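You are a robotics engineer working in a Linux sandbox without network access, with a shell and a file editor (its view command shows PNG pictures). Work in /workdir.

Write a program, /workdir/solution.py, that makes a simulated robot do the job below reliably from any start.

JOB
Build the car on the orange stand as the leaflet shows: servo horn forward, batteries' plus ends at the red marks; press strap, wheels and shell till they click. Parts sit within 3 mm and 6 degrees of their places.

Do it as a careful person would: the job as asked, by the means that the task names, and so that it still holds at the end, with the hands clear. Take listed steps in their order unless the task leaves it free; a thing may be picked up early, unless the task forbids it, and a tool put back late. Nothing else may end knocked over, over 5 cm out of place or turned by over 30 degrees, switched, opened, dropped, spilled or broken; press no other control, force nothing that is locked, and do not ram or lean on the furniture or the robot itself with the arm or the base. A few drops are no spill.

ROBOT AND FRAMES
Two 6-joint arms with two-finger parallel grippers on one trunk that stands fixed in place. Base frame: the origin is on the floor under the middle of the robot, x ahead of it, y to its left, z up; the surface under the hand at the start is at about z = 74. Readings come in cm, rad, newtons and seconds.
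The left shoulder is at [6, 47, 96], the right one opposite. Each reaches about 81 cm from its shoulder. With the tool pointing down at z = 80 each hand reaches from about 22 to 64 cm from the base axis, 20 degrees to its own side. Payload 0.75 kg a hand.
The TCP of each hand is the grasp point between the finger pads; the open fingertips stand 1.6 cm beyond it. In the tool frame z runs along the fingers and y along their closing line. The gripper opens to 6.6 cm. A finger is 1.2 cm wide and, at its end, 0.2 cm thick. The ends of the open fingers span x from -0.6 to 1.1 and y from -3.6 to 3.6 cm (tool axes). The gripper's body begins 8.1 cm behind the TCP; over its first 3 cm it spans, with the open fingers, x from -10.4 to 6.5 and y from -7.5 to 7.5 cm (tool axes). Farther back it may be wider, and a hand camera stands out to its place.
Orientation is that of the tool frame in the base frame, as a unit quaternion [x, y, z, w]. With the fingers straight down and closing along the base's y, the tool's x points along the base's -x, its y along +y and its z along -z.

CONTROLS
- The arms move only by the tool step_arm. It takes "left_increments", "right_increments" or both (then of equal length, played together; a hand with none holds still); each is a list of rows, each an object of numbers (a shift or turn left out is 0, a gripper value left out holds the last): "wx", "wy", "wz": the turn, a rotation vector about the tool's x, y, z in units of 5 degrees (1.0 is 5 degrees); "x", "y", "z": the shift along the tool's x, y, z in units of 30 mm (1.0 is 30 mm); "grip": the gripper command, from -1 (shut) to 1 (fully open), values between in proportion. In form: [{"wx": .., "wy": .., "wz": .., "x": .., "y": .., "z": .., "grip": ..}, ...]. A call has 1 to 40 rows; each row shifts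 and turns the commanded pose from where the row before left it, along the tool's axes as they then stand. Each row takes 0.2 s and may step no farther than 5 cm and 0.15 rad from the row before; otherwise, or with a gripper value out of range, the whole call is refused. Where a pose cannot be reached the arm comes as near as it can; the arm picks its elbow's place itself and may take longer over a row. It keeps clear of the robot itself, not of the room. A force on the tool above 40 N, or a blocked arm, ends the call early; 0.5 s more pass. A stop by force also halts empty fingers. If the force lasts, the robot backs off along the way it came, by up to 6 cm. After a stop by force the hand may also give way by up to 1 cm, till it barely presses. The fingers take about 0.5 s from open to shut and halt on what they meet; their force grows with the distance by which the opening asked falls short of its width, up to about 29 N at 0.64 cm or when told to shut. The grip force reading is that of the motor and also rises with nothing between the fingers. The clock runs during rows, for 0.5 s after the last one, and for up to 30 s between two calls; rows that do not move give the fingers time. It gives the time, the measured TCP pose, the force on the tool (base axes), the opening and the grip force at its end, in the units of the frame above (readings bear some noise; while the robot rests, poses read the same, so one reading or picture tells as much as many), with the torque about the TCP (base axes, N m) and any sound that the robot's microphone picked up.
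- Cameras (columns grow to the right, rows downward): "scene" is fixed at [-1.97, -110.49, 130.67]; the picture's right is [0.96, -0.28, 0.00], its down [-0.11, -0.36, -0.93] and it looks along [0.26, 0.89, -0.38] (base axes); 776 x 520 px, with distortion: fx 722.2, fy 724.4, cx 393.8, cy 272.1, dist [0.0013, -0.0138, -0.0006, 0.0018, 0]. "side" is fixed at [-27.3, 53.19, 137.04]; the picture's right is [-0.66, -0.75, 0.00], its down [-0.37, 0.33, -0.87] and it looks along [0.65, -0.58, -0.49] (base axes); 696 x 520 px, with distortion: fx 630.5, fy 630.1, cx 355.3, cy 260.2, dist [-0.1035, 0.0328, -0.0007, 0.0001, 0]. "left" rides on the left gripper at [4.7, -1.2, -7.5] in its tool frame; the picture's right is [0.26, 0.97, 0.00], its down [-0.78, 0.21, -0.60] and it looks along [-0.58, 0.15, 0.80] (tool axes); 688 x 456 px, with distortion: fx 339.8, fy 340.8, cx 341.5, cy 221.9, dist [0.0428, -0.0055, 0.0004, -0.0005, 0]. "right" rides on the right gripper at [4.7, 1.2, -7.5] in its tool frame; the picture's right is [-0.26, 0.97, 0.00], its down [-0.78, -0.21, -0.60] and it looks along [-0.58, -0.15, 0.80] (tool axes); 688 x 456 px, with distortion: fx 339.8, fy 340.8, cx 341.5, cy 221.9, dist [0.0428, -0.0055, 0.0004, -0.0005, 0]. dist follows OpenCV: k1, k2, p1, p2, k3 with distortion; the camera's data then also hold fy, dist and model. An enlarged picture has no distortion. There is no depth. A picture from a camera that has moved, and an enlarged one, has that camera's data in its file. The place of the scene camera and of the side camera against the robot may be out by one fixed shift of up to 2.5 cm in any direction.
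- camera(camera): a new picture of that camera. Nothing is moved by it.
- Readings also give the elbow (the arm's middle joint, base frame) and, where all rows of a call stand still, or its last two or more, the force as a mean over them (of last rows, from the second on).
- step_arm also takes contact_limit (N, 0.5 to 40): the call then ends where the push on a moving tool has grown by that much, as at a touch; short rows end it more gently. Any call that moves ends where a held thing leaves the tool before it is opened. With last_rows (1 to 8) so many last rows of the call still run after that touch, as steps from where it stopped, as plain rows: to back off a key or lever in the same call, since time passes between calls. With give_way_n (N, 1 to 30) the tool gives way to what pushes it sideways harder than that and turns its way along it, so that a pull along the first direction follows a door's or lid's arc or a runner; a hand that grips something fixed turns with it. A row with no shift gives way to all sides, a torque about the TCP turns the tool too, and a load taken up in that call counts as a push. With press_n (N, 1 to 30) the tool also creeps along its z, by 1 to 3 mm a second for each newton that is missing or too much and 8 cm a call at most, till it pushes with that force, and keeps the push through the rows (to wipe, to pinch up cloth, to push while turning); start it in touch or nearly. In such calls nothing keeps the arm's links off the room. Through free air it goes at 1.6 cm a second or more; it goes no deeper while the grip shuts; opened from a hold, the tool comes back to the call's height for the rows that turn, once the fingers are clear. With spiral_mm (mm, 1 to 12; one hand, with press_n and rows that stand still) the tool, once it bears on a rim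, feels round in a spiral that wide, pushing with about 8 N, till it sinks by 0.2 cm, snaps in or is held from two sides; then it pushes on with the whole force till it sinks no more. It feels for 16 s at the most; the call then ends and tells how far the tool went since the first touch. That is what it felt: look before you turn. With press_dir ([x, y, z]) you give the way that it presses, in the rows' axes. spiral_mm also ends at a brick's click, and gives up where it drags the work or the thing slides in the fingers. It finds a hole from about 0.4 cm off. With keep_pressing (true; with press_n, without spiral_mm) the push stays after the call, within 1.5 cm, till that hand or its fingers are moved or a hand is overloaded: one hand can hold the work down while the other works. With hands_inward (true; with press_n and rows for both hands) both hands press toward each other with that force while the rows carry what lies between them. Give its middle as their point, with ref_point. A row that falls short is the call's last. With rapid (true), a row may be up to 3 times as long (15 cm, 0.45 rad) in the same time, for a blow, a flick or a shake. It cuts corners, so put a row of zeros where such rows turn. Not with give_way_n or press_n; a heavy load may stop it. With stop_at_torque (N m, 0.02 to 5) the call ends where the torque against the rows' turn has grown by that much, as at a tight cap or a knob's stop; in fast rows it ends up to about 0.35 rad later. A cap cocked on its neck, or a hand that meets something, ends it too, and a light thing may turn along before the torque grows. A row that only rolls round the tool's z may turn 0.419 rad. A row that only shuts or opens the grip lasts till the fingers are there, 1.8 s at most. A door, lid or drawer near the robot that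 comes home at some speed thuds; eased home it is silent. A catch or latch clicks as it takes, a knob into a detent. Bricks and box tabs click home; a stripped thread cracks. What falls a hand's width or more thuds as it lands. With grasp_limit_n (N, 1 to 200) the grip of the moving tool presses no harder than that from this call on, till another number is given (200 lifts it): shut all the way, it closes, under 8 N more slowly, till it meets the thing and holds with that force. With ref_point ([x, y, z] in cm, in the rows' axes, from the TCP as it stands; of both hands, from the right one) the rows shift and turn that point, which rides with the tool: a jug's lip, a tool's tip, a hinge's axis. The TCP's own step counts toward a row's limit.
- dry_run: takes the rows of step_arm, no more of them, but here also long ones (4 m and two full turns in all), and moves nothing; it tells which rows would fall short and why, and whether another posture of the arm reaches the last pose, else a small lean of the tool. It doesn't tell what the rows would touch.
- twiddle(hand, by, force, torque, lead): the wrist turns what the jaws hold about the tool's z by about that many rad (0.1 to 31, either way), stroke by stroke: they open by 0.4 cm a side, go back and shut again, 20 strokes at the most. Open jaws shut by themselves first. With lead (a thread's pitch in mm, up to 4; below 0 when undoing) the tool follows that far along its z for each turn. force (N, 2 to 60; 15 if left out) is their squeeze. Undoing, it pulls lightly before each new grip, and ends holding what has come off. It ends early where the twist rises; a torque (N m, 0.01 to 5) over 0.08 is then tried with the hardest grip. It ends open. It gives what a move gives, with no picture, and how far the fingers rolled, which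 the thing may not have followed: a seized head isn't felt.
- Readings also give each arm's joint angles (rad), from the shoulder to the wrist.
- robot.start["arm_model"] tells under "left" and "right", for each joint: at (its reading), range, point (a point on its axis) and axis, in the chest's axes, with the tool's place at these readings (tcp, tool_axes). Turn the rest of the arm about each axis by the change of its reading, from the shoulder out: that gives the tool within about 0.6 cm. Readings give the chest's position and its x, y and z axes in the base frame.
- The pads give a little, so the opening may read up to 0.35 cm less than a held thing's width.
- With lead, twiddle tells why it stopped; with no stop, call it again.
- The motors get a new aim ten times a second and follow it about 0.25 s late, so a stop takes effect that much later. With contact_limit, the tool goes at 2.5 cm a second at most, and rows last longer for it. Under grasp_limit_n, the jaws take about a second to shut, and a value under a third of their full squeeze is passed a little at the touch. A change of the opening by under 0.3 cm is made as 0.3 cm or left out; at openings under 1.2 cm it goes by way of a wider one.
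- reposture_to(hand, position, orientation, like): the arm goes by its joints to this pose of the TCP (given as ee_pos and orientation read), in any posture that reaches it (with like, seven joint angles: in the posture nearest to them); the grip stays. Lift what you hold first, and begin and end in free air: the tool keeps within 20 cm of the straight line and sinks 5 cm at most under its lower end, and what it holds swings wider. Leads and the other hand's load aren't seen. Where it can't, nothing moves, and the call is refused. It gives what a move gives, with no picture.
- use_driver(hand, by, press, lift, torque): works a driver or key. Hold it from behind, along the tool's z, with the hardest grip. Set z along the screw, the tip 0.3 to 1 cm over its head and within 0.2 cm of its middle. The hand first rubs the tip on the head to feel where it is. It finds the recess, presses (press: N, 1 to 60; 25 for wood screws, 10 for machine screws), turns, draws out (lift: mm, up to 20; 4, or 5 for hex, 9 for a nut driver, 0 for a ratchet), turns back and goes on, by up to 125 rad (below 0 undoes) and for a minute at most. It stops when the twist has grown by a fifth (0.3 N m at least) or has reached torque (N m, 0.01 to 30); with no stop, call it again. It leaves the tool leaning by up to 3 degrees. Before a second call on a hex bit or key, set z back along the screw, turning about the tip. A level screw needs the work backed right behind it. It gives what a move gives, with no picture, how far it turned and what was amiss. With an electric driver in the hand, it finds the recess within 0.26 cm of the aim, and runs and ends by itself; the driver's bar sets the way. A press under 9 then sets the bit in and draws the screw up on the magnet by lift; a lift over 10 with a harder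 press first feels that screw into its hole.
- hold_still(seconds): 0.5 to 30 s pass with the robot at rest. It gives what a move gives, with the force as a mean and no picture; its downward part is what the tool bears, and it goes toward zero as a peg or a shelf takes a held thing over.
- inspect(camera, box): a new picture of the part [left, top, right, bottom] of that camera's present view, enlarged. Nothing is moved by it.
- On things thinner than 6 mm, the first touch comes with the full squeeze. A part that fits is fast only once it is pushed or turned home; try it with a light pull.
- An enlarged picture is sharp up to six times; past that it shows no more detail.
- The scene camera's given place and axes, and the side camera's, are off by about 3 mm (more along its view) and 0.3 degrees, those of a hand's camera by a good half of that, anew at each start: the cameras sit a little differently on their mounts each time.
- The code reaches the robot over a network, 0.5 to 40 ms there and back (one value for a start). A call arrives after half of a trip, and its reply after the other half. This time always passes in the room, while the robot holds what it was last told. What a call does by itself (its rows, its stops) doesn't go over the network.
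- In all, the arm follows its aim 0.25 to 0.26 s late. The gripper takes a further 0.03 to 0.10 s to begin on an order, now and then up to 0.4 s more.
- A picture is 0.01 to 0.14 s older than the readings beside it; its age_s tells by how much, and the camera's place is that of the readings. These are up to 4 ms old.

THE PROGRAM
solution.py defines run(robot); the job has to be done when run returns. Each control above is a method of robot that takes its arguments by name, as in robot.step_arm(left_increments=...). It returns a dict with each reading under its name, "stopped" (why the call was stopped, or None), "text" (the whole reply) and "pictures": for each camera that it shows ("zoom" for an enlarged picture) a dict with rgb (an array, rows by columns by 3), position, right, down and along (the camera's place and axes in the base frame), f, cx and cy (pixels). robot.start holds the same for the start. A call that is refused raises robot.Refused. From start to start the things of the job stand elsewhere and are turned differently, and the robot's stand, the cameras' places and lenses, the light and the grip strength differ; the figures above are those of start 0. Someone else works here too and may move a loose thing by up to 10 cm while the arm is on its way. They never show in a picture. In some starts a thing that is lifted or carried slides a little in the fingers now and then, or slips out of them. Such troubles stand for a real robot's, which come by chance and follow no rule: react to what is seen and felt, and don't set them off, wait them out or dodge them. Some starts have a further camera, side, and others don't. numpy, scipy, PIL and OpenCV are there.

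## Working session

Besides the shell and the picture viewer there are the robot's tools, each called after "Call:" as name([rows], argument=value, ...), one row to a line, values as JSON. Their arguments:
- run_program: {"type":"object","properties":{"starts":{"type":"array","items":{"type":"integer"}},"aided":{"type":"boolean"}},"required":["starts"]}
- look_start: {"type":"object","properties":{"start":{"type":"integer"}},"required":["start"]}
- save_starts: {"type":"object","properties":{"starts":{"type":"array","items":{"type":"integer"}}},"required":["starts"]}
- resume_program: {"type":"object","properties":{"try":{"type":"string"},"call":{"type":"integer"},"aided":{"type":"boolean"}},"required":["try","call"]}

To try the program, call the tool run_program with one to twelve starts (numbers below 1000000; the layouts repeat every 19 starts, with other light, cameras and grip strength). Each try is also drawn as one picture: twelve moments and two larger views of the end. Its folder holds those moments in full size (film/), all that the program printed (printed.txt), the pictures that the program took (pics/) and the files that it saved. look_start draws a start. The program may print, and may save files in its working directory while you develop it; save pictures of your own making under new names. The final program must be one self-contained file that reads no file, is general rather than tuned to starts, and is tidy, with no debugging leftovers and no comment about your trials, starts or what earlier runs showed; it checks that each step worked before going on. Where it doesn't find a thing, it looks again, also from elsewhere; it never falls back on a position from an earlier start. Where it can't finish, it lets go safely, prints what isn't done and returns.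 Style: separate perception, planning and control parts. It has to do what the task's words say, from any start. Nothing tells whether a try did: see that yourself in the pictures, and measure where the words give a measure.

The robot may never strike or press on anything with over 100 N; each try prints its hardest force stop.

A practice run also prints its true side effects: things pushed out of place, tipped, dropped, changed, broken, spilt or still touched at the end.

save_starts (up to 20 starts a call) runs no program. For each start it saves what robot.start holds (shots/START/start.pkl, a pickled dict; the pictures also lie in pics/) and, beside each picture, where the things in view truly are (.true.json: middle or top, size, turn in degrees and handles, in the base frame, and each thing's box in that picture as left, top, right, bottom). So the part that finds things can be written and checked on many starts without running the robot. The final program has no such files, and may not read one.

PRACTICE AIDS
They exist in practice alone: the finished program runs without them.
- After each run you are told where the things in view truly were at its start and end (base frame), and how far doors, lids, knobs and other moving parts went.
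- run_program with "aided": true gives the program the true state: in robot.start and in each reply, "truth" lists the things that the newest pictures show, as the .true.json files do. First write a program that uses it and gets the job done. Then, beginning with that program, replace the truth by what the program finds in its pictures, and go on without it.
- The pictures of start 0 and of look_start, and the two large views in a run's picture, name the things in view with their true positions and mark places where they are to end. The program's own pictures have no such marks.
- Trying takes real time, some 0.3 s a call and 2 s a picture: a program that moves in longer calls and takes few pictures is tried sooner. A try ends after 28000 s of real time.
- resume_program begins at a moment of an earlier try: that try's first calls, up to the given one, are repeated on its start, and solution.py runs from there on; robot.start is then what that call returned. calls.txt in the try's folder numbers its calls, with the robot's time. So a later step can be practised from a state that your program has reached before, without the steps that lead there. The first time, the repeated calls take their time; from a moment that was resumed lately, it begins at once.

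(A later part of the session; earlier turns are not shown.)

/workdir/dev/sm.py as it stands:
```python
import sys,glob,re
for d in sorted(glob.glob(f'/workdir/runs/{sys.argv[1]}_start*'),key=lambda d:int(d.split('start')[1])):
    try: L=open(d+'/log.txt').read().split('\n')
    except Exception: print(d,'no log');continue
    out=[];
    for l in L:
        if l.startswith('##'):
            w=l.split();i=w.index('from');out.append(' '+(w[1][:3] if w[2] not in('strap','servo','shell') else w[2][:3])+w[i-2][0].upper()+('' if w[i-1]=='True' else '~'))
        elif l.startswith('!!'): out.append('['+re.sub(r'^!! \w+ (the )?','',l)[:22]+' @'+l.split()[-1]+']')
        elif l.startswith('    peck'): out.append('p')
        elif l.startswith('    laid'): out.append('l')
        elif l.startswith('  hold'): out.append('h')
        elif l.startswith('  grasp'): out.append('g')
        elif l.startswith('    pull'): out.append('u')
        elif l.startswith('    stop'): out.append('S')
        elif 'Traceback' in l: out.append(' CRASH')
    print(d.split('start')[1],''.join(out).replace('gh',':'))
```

Call:
run_program(starts=[160,165,166,167], aided=true)

```text
start 160: the program ran to its end; ended at 933 s after 501 calls; force stops 1, the hardest at 40 N; side effects: none; picture: runs/047_start160/film.png
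truly, at the start (base frame, cm): club motor middle [41.3, -19.2, 74.8], turned 170.0 degrees; steering servo middle [29.7, -9.3, 74.9], turned -11.0 degrees; race battery middle [48.5, -24.6, 74.9], turned 90.0 degrees; race battery middle [48.5, -28.8, 74.9], turned 90.0 degrees; race battery middle [48.5, -33.0, 74.9], turned 90.0 degrees; race battery middle [48.5, -37.2, 74.9], turned 90.0 degrees; motor strap middle [36.9, 21.2, 74.6], turned -129.0 degrees; race wheel middle [34.5, -24.7, 75.6], turned 0.0 degrees; race wheel middle [34.5, -29.3, 75.6], turned 0.0 degrees; race wheel middle [34.5, 9.3, 75.6], turned 180.0 degrees; race wheel middle [34.5, 4.7, 75.6], turned 180.0 degrees; blue body shell middle [46.8, 25.8, 75.9], turned 30.0 degrees; model car leaflet middle [61.0, -7.1, 88.3], turned -90.0 degrees
truly, at the end (base frame, cm): club motor middle [47.1, -10.0, 80.0], turned -180.0 degrees; steering servo middle [39.0, -10.0, 80.2], turned 90.0 degrees; race battery middle [42.7, -10.7, 79.8], turned 90.0 degrees; race battery middle [42.7, -7.9, 79.8], turned 90.0 degrees; race battery middle [42.8, -12.1, 79.8], turned -90.0 degrees; race battery middle [42.7, -9.3, 79.8], turned -90.0 degrees; motor strap middle [46.8, -10.0, 80.4], turned -90.0 degrees; race wheel middle [39.1, -13.0, 80.0], turned 0.0 degrees; race wheel middle [48.5, -13.0, 80.0], turned 0.0 degrees; race wheel middle [48.5, -7.0, 80.0], turned -180.0 degrees; race wheel middle [39.1, -7.0, 80.0], turned 180.0 degrees; blue body shell middle [43.7, -10.0, 81.1], turned 90.0 degrees; white paint pot middle [58.8, -57.8, 76.2], turned -87.0 degrees; green paint pot middle [58.0, -63.0, 76.2], turned -85.0 degrees; red paint pot middle [63.5, -55.5, 76.2], turned -110.0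 degrees; junior prize cup middle [51.5, -77.5, 78.9], turned -81.0 degrees
The car is built.
time 632 sim 932.9 moves 14 setbacks 0 MB 275

start 165: the program ran to its end; ended at 1150 s after 587 calls; force stops 0; side effects: none; picture: runs/047_start165/film.png
truly, at the start (base frame, cm): club motor middle [36.4, 13.9, 74.8], turned -9.0 degrees; steering servo middle [49.0, -1.7, 74.9], turned 13.0 degrees; race battery middle [53.5, -24.6, 74.9], turned 90.0 degrees; race battery middle [53.5, -28.8, 74.9], turned 90.0 degrees; race battery middle [53.5, -33.0, 74.9], turned 90.0 degrees; race battery middle [53.5, -37.2, 74.9], turned 90.0 degrees; motor strap middle [53.3, 3.7, 74.6], turned -114.0 degrees; race wheel middle [39.5, -24.7, 75.6], turned 0.0 degrees; race wheel middle [39.5, -29.3, 75.6], turned 0.0 degrees; race wheel middle [39.5, 9.3, 75.6], turned 180.0 degrees; race wheel middle [39.5, 4.7, 75.6], turned 180.0 degrees; blue body shell middle [51.2, 22.3, 75.9], turned -52.0 degrees; model car leaflet middle [66.4, -10.0, 88.3], turned -90.0 degrees
truly, at the end (base frame, cm): club motor middle [52.1, -10.0, 80.0], turned -180.0 degrees; steering servo middle [44.0, -10.0, 80.2], turned 90.0 degrees; race battery middle [47.7, -10.6, 79.8], turned 90.0 degrees; race battery middle [47.7, -7.9, 79.8], turned 90.0 degrees; race battery middle [47.8, -9.3, 79.8], turned -90.0 degrees; race battery middle [47.8, -12.1, 79.8], turned -90.0 degrees; motor strap middle [51.8, -10.0, 80.4], turned -90.0 degrees; race wheel middle [44.1, -13.0, 80.0], turned 0.0 degrees; race wheel middle [53.5, -13.0, 80.0], turned 0.0 degrees; race wheel middle [53.5, -7.0, 80.0], turned 180.0 degrees; race wheel middle [44.1, -7.0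, 80.0], turned -180.0 degrees; blue body shell middle [48.7, -10.0, 81.1], turned 90.0 degrees; white paint pot middle [63.8, -57.8, 76.2], turned -87.0 degrees; green paint pot middle [63.0, -63.0, 76.2], turned -85.0 degrees
The car is built.
time 742 sim 1149.5 moves 15 setbacks 0 MB 275

start 166: the program ran to its end; ended at 1251 s after 676 calls; force stops 1, the hardest at 40 N; side effects: none; picture: runs/047_start166/film.png
truly, at the start (base frame, cm): club motor middle [34.3, 0.0, 74.8], turned -159.0 degrees; steering servo middle [45.3, 19.0, 74.9], turned -10.0 degrees; race battery middle [53.5, -19.6, 74.9], turned 90.0 degrees; race battery middle [53.5, -23.8, 74.9], turned 90.0 degrees; race battery middle [53.5, -28.0, 74.9], turned 90.0 degrees; race battery middle [53.5, -32.2, 74.9], turned 90.0 degrees; motor strap middle [49.4, 7.6, 74.6], turned 41.0 degrees; race wheel middle [39.5, -19.7, 75.6], turned 0.0 degrees; race wheel middle [39.5, -24.3, 75.6], turned 0.0 degrees; race wheel middle [39.5, 14.3, 75.6], turned 180.0 degrees; race wheel middle [39.5, 9.7, 75.6], turned 180.0 degrees; blue body shell middle [56.8, 30.2, 75.9], turned 5.0 degrees
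truly, at the end (base frame, cm): club motor middle [52.2, -5.0, 80.0], turned 180.0 degrees; steering servo middle [44.1, -5.0, 80.2], turned 90.0 degrees; race battery middle [47.7, -2.9, 79.8], turned 90.0 degrees; race battery middle [47.8, -4.3, 79.8], turned -90.0 degrees; race battery middle [47.7, -5.7, 79.8], turned 90.0 degrees; race battery middle [47.8, -7.0, 79.8], turned -90.0 degrees; motor strap middle [51.8, -5.0, 80.4], turned -90.0 degrees; race wheel middle [44.1, -8.0, 80.0], turned 0.0 degrees; race wheel middle [53.5, -8.0, 80.0], turned 0.0 degrees; race wheel middle [44.1, -2.0, 80.0], turned 180.0 degrees; race wheel middle [53.5, -2.0, 80.0], turned 180.0 degrees; blue body shell middle [48.7, -5.0, 81.1], turned 90.0 degrees; white paint pot middle [63.8, -52.8, 76.2], turned -87.0 degrees; green paint pot middle [63.0, -58.0, 76.2], turned -85.0 degrees; junior prize cup middle [56.5, -72.5, 78.9], turned -81.0 degrees; red paint pot middle [68.5, -50.5, 76.2], turned -110.0 degrees
The car is built.
time 852 sim 1250.8 moves 16 setbacks 0 MB 260

start 167: the program ran to its end; ended at 1076 s after 574 calls; force stops 0; side effects: none; picture: runs/047_start167/film.png
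truly, at the start (base frame, cm): club motor middle [26.8, 20.1, 74.8], turned -81.0 degrees; steering servo middle [29.4, -0.8, 74.9], turned 119.0 degrees; race battery middle [43.5, -24.6, 74.9], turned 90.0 degrees; race battery middle [43.5, -28.8, 74.9], turned 90.0 degrees; race battery middle [43.5, -33.0, 74.9], turned 90.0 degrees; race battery middle [43.5, -37.2, 74.9], turned 90.0 degrees; motor strap middle [37.3, -1.7, 74.6], turned -47.0 degrees; race wheel middle [29.5, -24.7, 75.6], turned 0.0 degrees; race wheel middle [29.5, -29.3, 75.6], turned 0.0 degrees; race wheel middle [29.5, 9.3, 75.6], turned 180.0 degrees; race wheel middle [29.5, 4.7, 75.6], turned 180.0 degrees; blue body shell middle [36.2, 34.7, 75.9], turned -73.0 degrees; model car leaflet middle [56.4, -6.0, 88.3], turned -89.0 degrees
truly, at the end (base frame, cm): club motor middle [42.1, -10.0, 80.0], turned -180.0 degrees; steering servo middle [34.1, -10.0, 80.2], turned 90.0 degrees; race battery middle [37.7, -10.7, 79.8], turned 90.0 degrees; race battery middle [37.7, -7.9, 79.8], turned 90.0 degrees; race battery middle [37.8, -12.0, 79.8], turned -90.0 degrees; race battery middle [37.8, -9.3, 79.8], turned -90.0 degrees; motor strap middle [41.8, -10.0, 80.4], turned 89.0 degrees; race wheel middle [34.1, -13.0, 80.0], turned 0.0 degrees; race wheel middle [43.5, -7.0, 80.0], turned -180.0 degrees; race wheel middle [34.1, -7.0, 80.0], turned 180.0 degrees; blue body shell middle [38.7, -10.0, 81.1], turned 90.0 degrees; white paint pot middle [53.8, -57.8, 76.2], turned -87.0 degrees; green paint pot middle [53.0, -63.0, 76.2], turned -85.0 degrees; red paint pot middle [58.5, -55.5, 76.2], turned -110.0 degrees; blue paint pot middle [59.2, -60.0, 76.2], turned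 -115.0 degrees; junior prize cup middle [46.5, -77.5, 78.9], turned -81.0 degrees
The car is built.
time 722 sim 1076.0 moves 16 setbacks 2 MB 254
```

View /workdir/runs/047_start167/film.png

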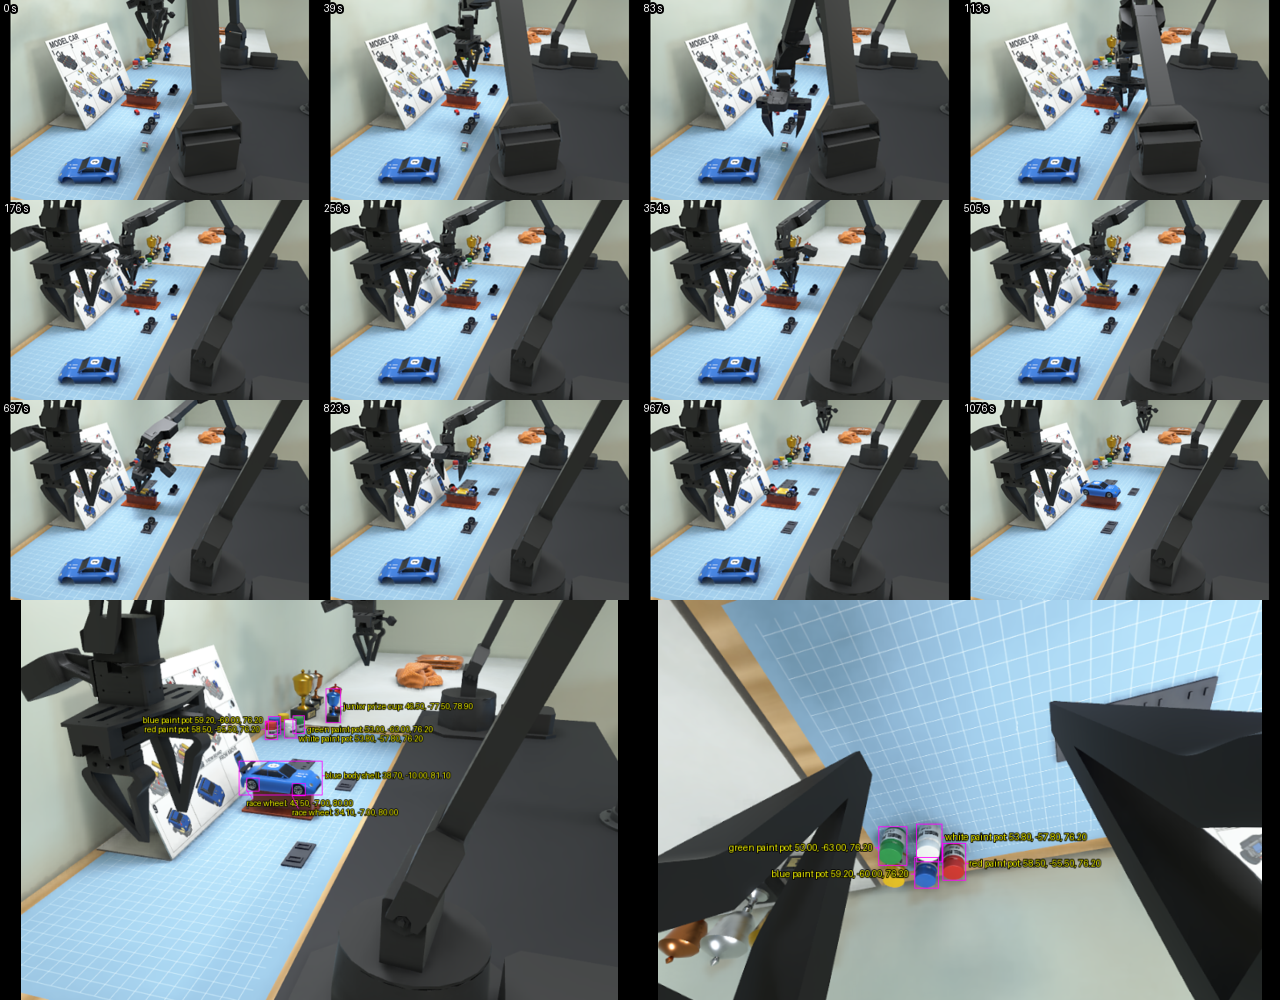

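```bash
cd /workdir; python dev/sm.py 047 | cut -c1-200 | head -150
```

```text
160  motR:l strL~: strR:p serR:p batR:l batR:l batR:l batR:l froR:p reaR:pS froR:p reaR:p sheL~: sheR:p
165  motL~: motR:l strL~: strR:p serR:pppp batR:l batR:l batR:l batR:l froR:p reaR:pp froR:p reaR:p sheL~: sheR:p
166  motR:llhl strL~: strR:p serL~: serR:ppp batR:ll batR~: batR:l batR:lhl batR:llhllhl froR:p reaR:p froL:pS reaL:p sheL~: sheR:ppup
167  motL~: motR:l strR:p serR[servo is not where it  @104] serR:p batR[battery has moved call @131] batR:l batR:l batR:l batR:lhll froR:p reaR:p froR:p reaR:ppp sheL~: sheR:p
```

```bash
cd /workdir; ls runs/047_start167 runs/047_start167/film | head -60; ls runs/047_start167/pics | tail; grep -n "rear left" -A14 runs/047_start167/log.txt | cut -c1-180 | head -50
```

```text
runs/047_start167:
calls.txt
film
film.png
keep.pkl
log.txt
pics
printed.txt
solution.py

runs/047_start167/film:
00_0s.png
01_39s.png
02_83s.png
03_113s.png
04_176s.png
05_256s.png
06_354s.png
07_505s.png
08_697s.png
09_823s.png
10_967s.png
11_1076s.png
586_zoom.json
586_zoom.png
599_right.json
599_right.png
600_zoom.json
600_zoom.png
612_right.json
612_right.png
613_zoom.json
613_zoom.png
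210:## rear left wheel right True from [ 30.   -28.25  75.63] to [ 43.97 -11.99  80.05] cost 0.13 call 299
211-   see wheel [ 29.99 -28.29  75.61] yaw -179 up 1.00  0.96 0.98 1.00
212-   spokes 1.38 4.34 40
213-    settle [-0.06 -0.09 -0.01]
214-    settle [-0.08 -0.07  0.  ]
215-  grasp 2.40 2.48 from 4.28 [-0.1  -0.05  0.  ]
216-  route 4 16 [77.4 77.5 77.6 77.6 77.6 77.5 81.2 81.2]
217-  hold [-0.04  0.   -0.12] [-0.08  0.47 -0.39] 0.98 0.68 1.00
218-   spokes 1.02 4.52 40
219-  stand [ 0.01  0.05 -0.02] -0.01 0.79 [0.61 0.35 0.46 0.32 0.37]
220-  room 0.21 0.09
221-    peck [-0.02 -0.17  0.04] [array([-0.  ,  0.08,  0.14]), array([0.05, 0.01, 0.07])]
222-    push [-0.   -0.14  0.05] [0.6, -5.4, -1.0] 
223-    press 8 [ 0.01 -0.13  0.05] [-2.4, -10.8, -2.8] 
224-    press 11 [ 0.01 -0.02  0.02] [-3.5, -14.0, -0.4] snap
```

```bash
cd /workdir; cut -c1-190 runs/047_start166/log.txt | grep -v "^  room" | sed -n 1,200p
```

```text
fingers right [ 0.14  0.12 -0.09] 0.80
fingers left [ 0.04  0.09 -0.24] 0.96
stand right [49.24 -5.   79.23] yaw 0 up 1.00  0.92 0.71 0.96
stand left [49.23 -4.99 79.22] yaw 0 up 1.00  0.91 0.71 0.98
leaflet [ 9.67 -2.92] 1.62
   rack (12, 60) [ 39.96 -21.97  74.  ] yaw 179 up 1.00  1.00 0.78 1.00
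   rack (12, 60) [ 52.83 -22.14  74.  ] yaw 0 up 1.00  0.64 0.58 0.88
   rack (40, 130) [ 53.93 -26.07  74.  ] yaw 179 up 1.00  0.94 0.40 0.94
   rack (12, 60) [ 28.73 -38.28  74.  ] yaw -179 up 1.00  1.00 0.50 0.38
 search ['shell', 'strap', 'servo', 'motor', 'battery', 'wheel'] [44.  9.] left True
   rack (12, 60) [39.97 11.99 74.  ] yaw 179 up 1.00  1.00 0.91 1.00
   see strap [49.91  7.64 74.63] yaw 130 up 1.00  0.95 0.75 1.00
   see servo [57.11 23.85 74.79] yaw -174 up -0.00  0.29 0.47 0.70
   see servo [61.19 27.01 74.79] yaw 6 up 0.00  0.51 0.79 0.48
 search ['shell', 'servo', 'motor', 'battery'] [36.5 -5. ] left True
   see motor [34.42 -0.22 74.77] yaw 21 up 1.00  0.84 0.64 1.00
   see battery [ 54.11 -23.93  74.92] yaw 0 up 1.00  0.90 0.62 1.00
   see battery [ 54.06 -19.68  74.92] yaw 0 up 1.00  0.87 0.61 1.00
   see battery [ 54.06 -28.1   74.92] yaw 0 up 1.00  0.86 0.59 1.00
 search ['shell', 'servo', 'battery'] [53.5 -5.5] left True
 search ['shell', 'servo', 'battery'] [49.5 25. ] left True
   see shell [57.28 30.26 74.  ] yaw -84 up 1.00  0.95 0.65 0.91
   see servo [45.81 19.1  74.85] yaw -99 up 1.00  0.95 0.39 1.00
 search ['battery'] [ 33.5 -21.5] right True
   see battery [ 54.06 -32.16  74.92] yaw 0 up 1.00  0.88 0.64 1.00
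## motor right True from [34.42 -0.22 74.77] to [52.47 -4.99 80.2 ] cost 4.48 call 14
   see motor [34.09  0.08 74.77] yaw 21 up 1.00  0.77 0.50 1.00
    settle [ 0.01 -0.05 -0.08]
    settle [-0.03 -0.01 -0.08]
  grasp 1.86 2.00 from 3.80 [-0.02 -0.02 -0.09]
  route 4 9 [76.7 76.7 79.7 82.7 82.7 82.7 82.7 82.7 82.7]
  hold [ 0.08 -0.   -0.11] [0.63 2.66 0.85] 0.82 0.83 1.00
  stand [-0.04  0.02  0.05] -0.05 0.84 [0.6  0.33 0.36 0.38 0.43]
    settle [ 0.06  0.1  -0.06]
    settle [ 0.06  0.08 -0.07]
    heel 3 [ 0.37 -0.22  0.25]
    heel 5 [ 0.49 -0.19  0.22]
    laid 0.48 -0.19 0.22
    settle [ 0.02 -0.08 -0.08]
    settle [ 0.01 -0.09 -0.07]
    heel 3 [ 0.23 -0.09  0.05]
    heel 5 [ 0.24 -0.08  0.07]
    laid 0.29 -0.16 0.24
  hold [-0.02 -0.01  0.03] [0.7  0.02 0.37] 0.80 0.84 1.00
  stand [-0.04  0.01  0.02] -0.07 0.82 [0.56 0.34 0.32 0.36 0.36]
    settle [-0.1   0.06 -0.08]
    settle [-0.07 -0.02 -0.05]
    heel 3 [ 0.21 -0.02  0.06]
    heel 5 [ 0.27 -0.03  0.08]
    laid 0.25 -0.02 0.07
  stand [-0.01 -0.01 -0.  ] -0.03 0.88 [0.61 0.38 0.36 0.41 0.37]
  stand [ 0.01  0.03 -0.04] 0.16 0.85 [0.62 0.35 0.4  0.36 0.41]
  seated motor [0.07 0.02 0.03] 0.16 0.85 0.79 1.00 [(-5.0, 80.0, 0)]
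## motor strap left False from [49.91  7.64 74.63] to [35.5   3.5  74.64] cost 8.58 call 55
   see strap [49.88  7.62 74.63] yaw -49 up 1.00  0.97 0.84 1.00
    settle [ 0.04 -0.07  0.09]
    settle [ 0.02 -0.08  0.05]
  grasp 2.37 2.43 from 4.23 [-0.02 -0.07  0.04]
  route 2 8 [76.7 76.7 76.6 76.6 76.6 76.6 76.6 76.6]
  hold [-0.03 -0.    0.04] [-0.36  1.36 -0.07] 0.87 0.71 0.95
    settle [ 0.01 -0.07 -0.02]
    settle [ 0.12 -0.15 -0.02]
## motor strap right True from [35.5   3.5  74.64] to [52.32 -4.97 80.41] cost 5.62 call 74
   see strap [35.35  3.48 74.64] yaw 89 up 1.00  1.00 0.90 1.00
    settle [-0.    0.09  0.05]
    settle [0.07 0.12 0.01]
  grasp 2.37 2.43 from 4.23 [ 0.05  0.11 -0.02]
  route 4 74 [76.5 76.5 76.5 76.4 76.4 76.4 76.4 76.5 82.9]
  hold [ 0.08 -0.   -0.11] [ 1.84 -0.79  0.9 ] 0.82 0.85 0.96
  stand [-0.03  0.   -0.  ] -0.01 0.83 [0.59 0.35 0.37 0.36 0.4 ]
    peck [ 0.06 -0.01  0.25] [array([0.1 , 0.06, 0.22]), array([-0.02,  0.01, -0.11])]
    push [ 0.04 -0.04  0.22] [6.8, 8.1, 10.5] 
    press 8 [ 0.04 -0.05  0.22] [1.6, -0.9, 12.3] 
    press 11 [ 0.03 -0.09  0.22] [-0.8, -2.3, 13.6] 
    press 14 [ 0.02 -0.04  0.14] [13.4, 16.3, 15.7] snap
## steering servo left False from [45.81 19.1  74.85] to [36.    2.   74.85] cost 3.62 call 101
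   see servo [45.78 19.06 74.84] yaw -99 up 1.00  0.88 0.85 1.00
    settle [-0.07  0.06  0.1 ]
    settle [-0.03 -0.13 -0.05]
    settle [ 0.06 -0.09 -0.09]
    settle [ 0.05 -0.1  -0.08]
  grasp 1.50 1.58 from 3.38 [ 0.12 -0.05 -0.09]
  route 2 39 [80. 80. 80. 80. 80. 80. 80. 80. 80. 80.]
  hold [-0.13  0.05  0.24] [-0.72  3.09 -1.05] 0.85 0.32 0.94
    settle [-0.06 -0.    0.07]
    settle [-0.1   0.02  0.07]
## steering servo right True from [36.    2.   74.85] to [44.53 -4.98 80.09] cost 1.46 call 125
   see servo [36.06  1.97 74.85] yaw 91 up 1.00  0.87 0.76 1.00
    settle [ 0.06  0.09 -0.01]
    settle [ 0.04  0.17 -0.01]
    settle [0.08 0.06 0.04]
    settle [ 0.21  0.05 -0.04]
    settle [0.03 0.   0.01]
    settle [ 0.04 -0.06 -0.  ]
  grasp 1.47 1.58 from 3.38 [-0.03  0.   -0.02]
  route 4 72 [77.1 77.1 77.  77.  77.  77.  77.  77.1]
  hold [0.01 0.   0.01] [ 0.23  0.04 -0.49] 0.86 0.59 0.94
  stand [-0.02 -0.01  0.02] 0.07 0.84 [0.6  0.35 0.38 0.4  0.39]
    peck [0.12 0.14 0.54] [array([0.14, 0.16, 0.15]), array([ 0.04, -0.07,  0.07])]
    push [0.12 0.14 0.53] [-3.6, -3.7, 8.8] 
    peck [0.19 0.   0.57] [array([ 0.04, -0.07,  0.07]), array([0.03, 0.07, 0.1 ])]
    push [ 0.18 -0.02  0.55] [-5.1, -6.1, 8.0] 
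    peck [ 0.05 -0.06  0.06] [array([0.03, 0.07, 0.1 ]), array([ 0.03, -0.05, -0.09])]
    push [ 0.04 -0.08  0.05] [-8.3, -10.0, 6.4] 
  stand [-0.01 -0.01  0.04] 0.06 0.84 [0.6  0.35 0.36 0.39 0.37]
  stand [-0.   -0.03 -0.04] 0.08 0.86 [0.61 0.39 0.42 0.42 0.47]
  seated steering servo [ 0.03 -0.06  0.01] 0.11 0.89 0.69 1.00 [(-5.0, 80.2, 0)]
## battery in bay 1 right True from [ 54.06 -32.16  74.92] to [48.03 -7.06 80.29] cost 1.47 call 168
   see battery [ 54.09 -32.2   74.92] yaw 0 up 1.00  0.95 0.71 1.00
    settle [-0.01  0.03  0.01]
    settle [-0.06  0.05  0.04]
  grasp 0.87 1.04 from 2.84 [-0.06 -0.01  0.03]
  route 2 45 [79.3 84.9 84.7 84.6 84.5 84.5 84.6 84.8 85. ]
  hold [-0.02 -0.02 -0.  ] [-0.06 -0.52 -0.28] 0.80 0.33 0.98
  stand [-0.01 -0.02  0.  ] 0.05 0.86 [0.62 0.44 0.44 0.45 0.49]
    settle [ 0.05  0.   -0.09]
    settle [ 0.05 -0.03 -0.14]
    heel 3 [ 0.26 -0.04  0.26]
    heel 5 [0.28 0.01 0.3 ]
    laid 0.23 0.02 0.31
    settle [ 0.09 -0.04 -0.05]
    settle [ 0.06 -0.04 -0.02]
    heel 3 [0.22 0.01 0.08]
    heel 5 [0.23 0.1  0.07]
    laid 0.20 0.10 0.07
  stand [-0.01 -0.01 -0.01] 0.07 0.90 [0.66 0.48 0.43 0.48 0.46]
  stand [ 0.   -0.02  0.  ] 0.11 0.86 [0.6  0.38 0.38 0.37 0.45]
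  seated battery in bay 1 [-0.07 -0.02  0.02] 0.10 0.93 0.56 1.00 [(-7.0, 79.8, 90)]
## battery in bay 3 right False from [ 54.11 -23.93  74.92] to [ 46.5  -25.    74.52] cost 4.39 call 198
   see battery [ 53.99 -23.9   74.92] yaw 0 up 1.00  0.95 0.58 1.00
    settle [-0.12  0.07  0.09]
    settle [-0.08  0.08  0.09]
  grasp 0.90 1.04 from 2.84 [-0.08  0.1   0.08]
  route 2 39 [76.8 76.8 76.8 76.8 76.8 76.7 76.7 76.7 76.7 76.6]
  hold [ 0.05 -0.01  0.01] [-0.   -0.56  0.06] 0.81 0.25 0.99
    settle [-0.04  0.    0.04]
    settle [-0.04  0.03  0.03]
## battery in bay 3 right True from [ 46.5  -25.    74.52] to [48.02 -4.33 80.29] cost 1.74 call 217
   see battery [ 46.61 -24.97  74.52] yaw -149 up 1.00  0.88 0.43 1.00
    settle [0.03 0.04 0.08]
    settle [0.01 0.06 0.07]
  grasp 0.87 1.04 from 2.84 [0.01 0.08 0.07]
  route 4 20 [76.5 76.5 76.5 76.5 76.5 76.5 78.7 83.2 83.2 83.2]
  hold [-0.03 -0.01  0.04] [-0.01 -0.1   0.43] 0.84 0.02 0.99
  stand [ 0.05 -0.01 -0.  ] -0.01 0.84 [0.58 0.39 0.36 0.39 0.34]
    settle [-0.19  0.17 -0.23]
    settle [ 0.02 -0.04 -0.01]
    settle [ 0.06 -0.01  0.  ]
    heel 3 [ 0.22 -0.03  0.02]
    heel 5 [ 0.24 -0.01  0.04]
    laid 0.21 0.05 0.06
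  stand [ 0.03  0.01 -0.01] -0.01 0.88 [0.63 0.43 0.39 0.42 0.38]
  stand [-0.02  0.03 -0.02] -0.02 0.85 [0.6  0.39 0.46 0.4  0.39]
  seated battery in bay 3 [-0.01  0.02  0.06] 0.11 0.95 0.48 0.99 [(-4.3, 79.8, 90), (-7.0, 79.8, 90)]
  seated battery in bay 1 [-0.04 -0.01 -0.05] 0.10 0.88 0.47 0.98 [(-4.3, 79.8, 90), (-7.0, 79.8, 90)]
## battery in bay 2 right True from [ 54.06 -28.1   74.92] to [48.44 -5.69 80.27] cost 3.26 call 242
   see battery [ 54.11 -28.04  74.92] yaw 0 up 1.00  0.96 0.61 1.00
    settle [ 0.06 -0.08  0.  ]
    settle [ 0.03 -0.08  0.01]
  grasp 0.90 1.04 from 2.84 [ 0.07 -0.01 -0.07]
  route 4 12 [77.2 77.2 77.2 77.2 77.2 77.2 77.2 77.2 80.3 83.4 83.4 83.4]
  hold [ 0.04 -0.01  0.01] [ 0.02 -0.61  0.57] 0.82 -0.00 0.89
  stand [-0.03 -0.02  0.01] 0.17 0.88 [0.66 0.37 0.39 0.41 0.38]
    settle [-0.02 -0.09  0.04]
    settle [-0.04 -0.09  0.12]
    heel 3 [ 0.18 -0.12 -0.14]
    heel 5 [ 0.19 -0.1  -0.16]
    laid 0.17 -0.10 -0.19
    settle [-0.14  0.25 -0.27]
    settle [ 0.08 -0.1  -0.07]
    settle [ 0.09 -0.03  0.05]
    settle [ 0.05 -0.02  0.15]
    settle [ 0.07 -0.07 -0.01]
    settle [ 0.09 -0.1   0.02]
  hold [ 0.01  0.   -0.05] [ 0.02 -0.17 -0.04] 0.81 0.28 0.90
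  stand [-0.01  0.    0.02] 0.21 0.88 [0.65 0.42 0.4  0.43 0.38]
    settle [0.02 0.   0.11]
    settle [ 0.04 -0.03  0.12]
    heel 3 [-0.01 -0.09 -0.11]
    heel 5 [ 0.13 -0.09 -0.12]
    laid 0.19 -0.11 -0.12
  stand [-0.01  0.    0.  ] 0.05 0.92 [0.67 0.47 0.42 0.48 0.45]
  stand [-0.   -0.01 -0.  ] 0.07 0.84 [0.59 0.36 0.42 0.38 0.41]
  seated battery in bay 2 [-0.02 -0.04 -0.02] 0.06 0.89 0.57 0.99 [(-4.3, 79.8, 90), (-5.7, 79.8, 90), (-7.0, 79.8, 90)]
  seated battery in bay 3 [-0.01  0.02 -0.01] 0.04 0.89 0.60 1.00 [(-4.3, 79.8, 90), (-5.7, 79.8, 90), (-7.0, 79.8, 90)]
  seated battery in bay 1 [-0.06 -0.    0.07] 0.15 0.89 0.49 1.00 [(-4.3, 79.8, 90), (-5.7, 79.8, 90), (-7.0, 79.8, 90)]
## battery in bay 4 right True from [ 54.06 -19.68  74.92] to [48.41 -2.95 80.29] cost 7.58 call 288
   see battery [ 54.07 -19.66  74.92] yaw 0 up 1.00  0.96 0.73 1.00
    settle [ 0.02 -0.08  0.08]
    settle [ 0.11 -0.13  0.07]
    settle [-0.08  0.03 -0.05]
    settle [-0.   -0.02 -0.06]
  grasp 0.90 1.04 from 2.84 [ 0.   -0.03 -0.06]
  route 4 15 [77.  77.  77.  77.  77.  77.  77.  80.2 83.4 83.4 83.3 83.3 83.3 83.4 83.4]
  hold [-0.1   0.    0.14] [ 0.02 -3.95 -0.82] 0.83 0.67 0.98
  stand [-0.01  0.02 -0.  ] 0.00 0.92 [0.68 0.41 0.39 0.45 0.34]
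    settle [ 0.3  -0.14 -0.09]
    settle [ 0.05 -0.04  0.08]
    settle [ 0.02 -0.03  0.12]
    heel 3 [-0.    0.03 -0.3 ]
```

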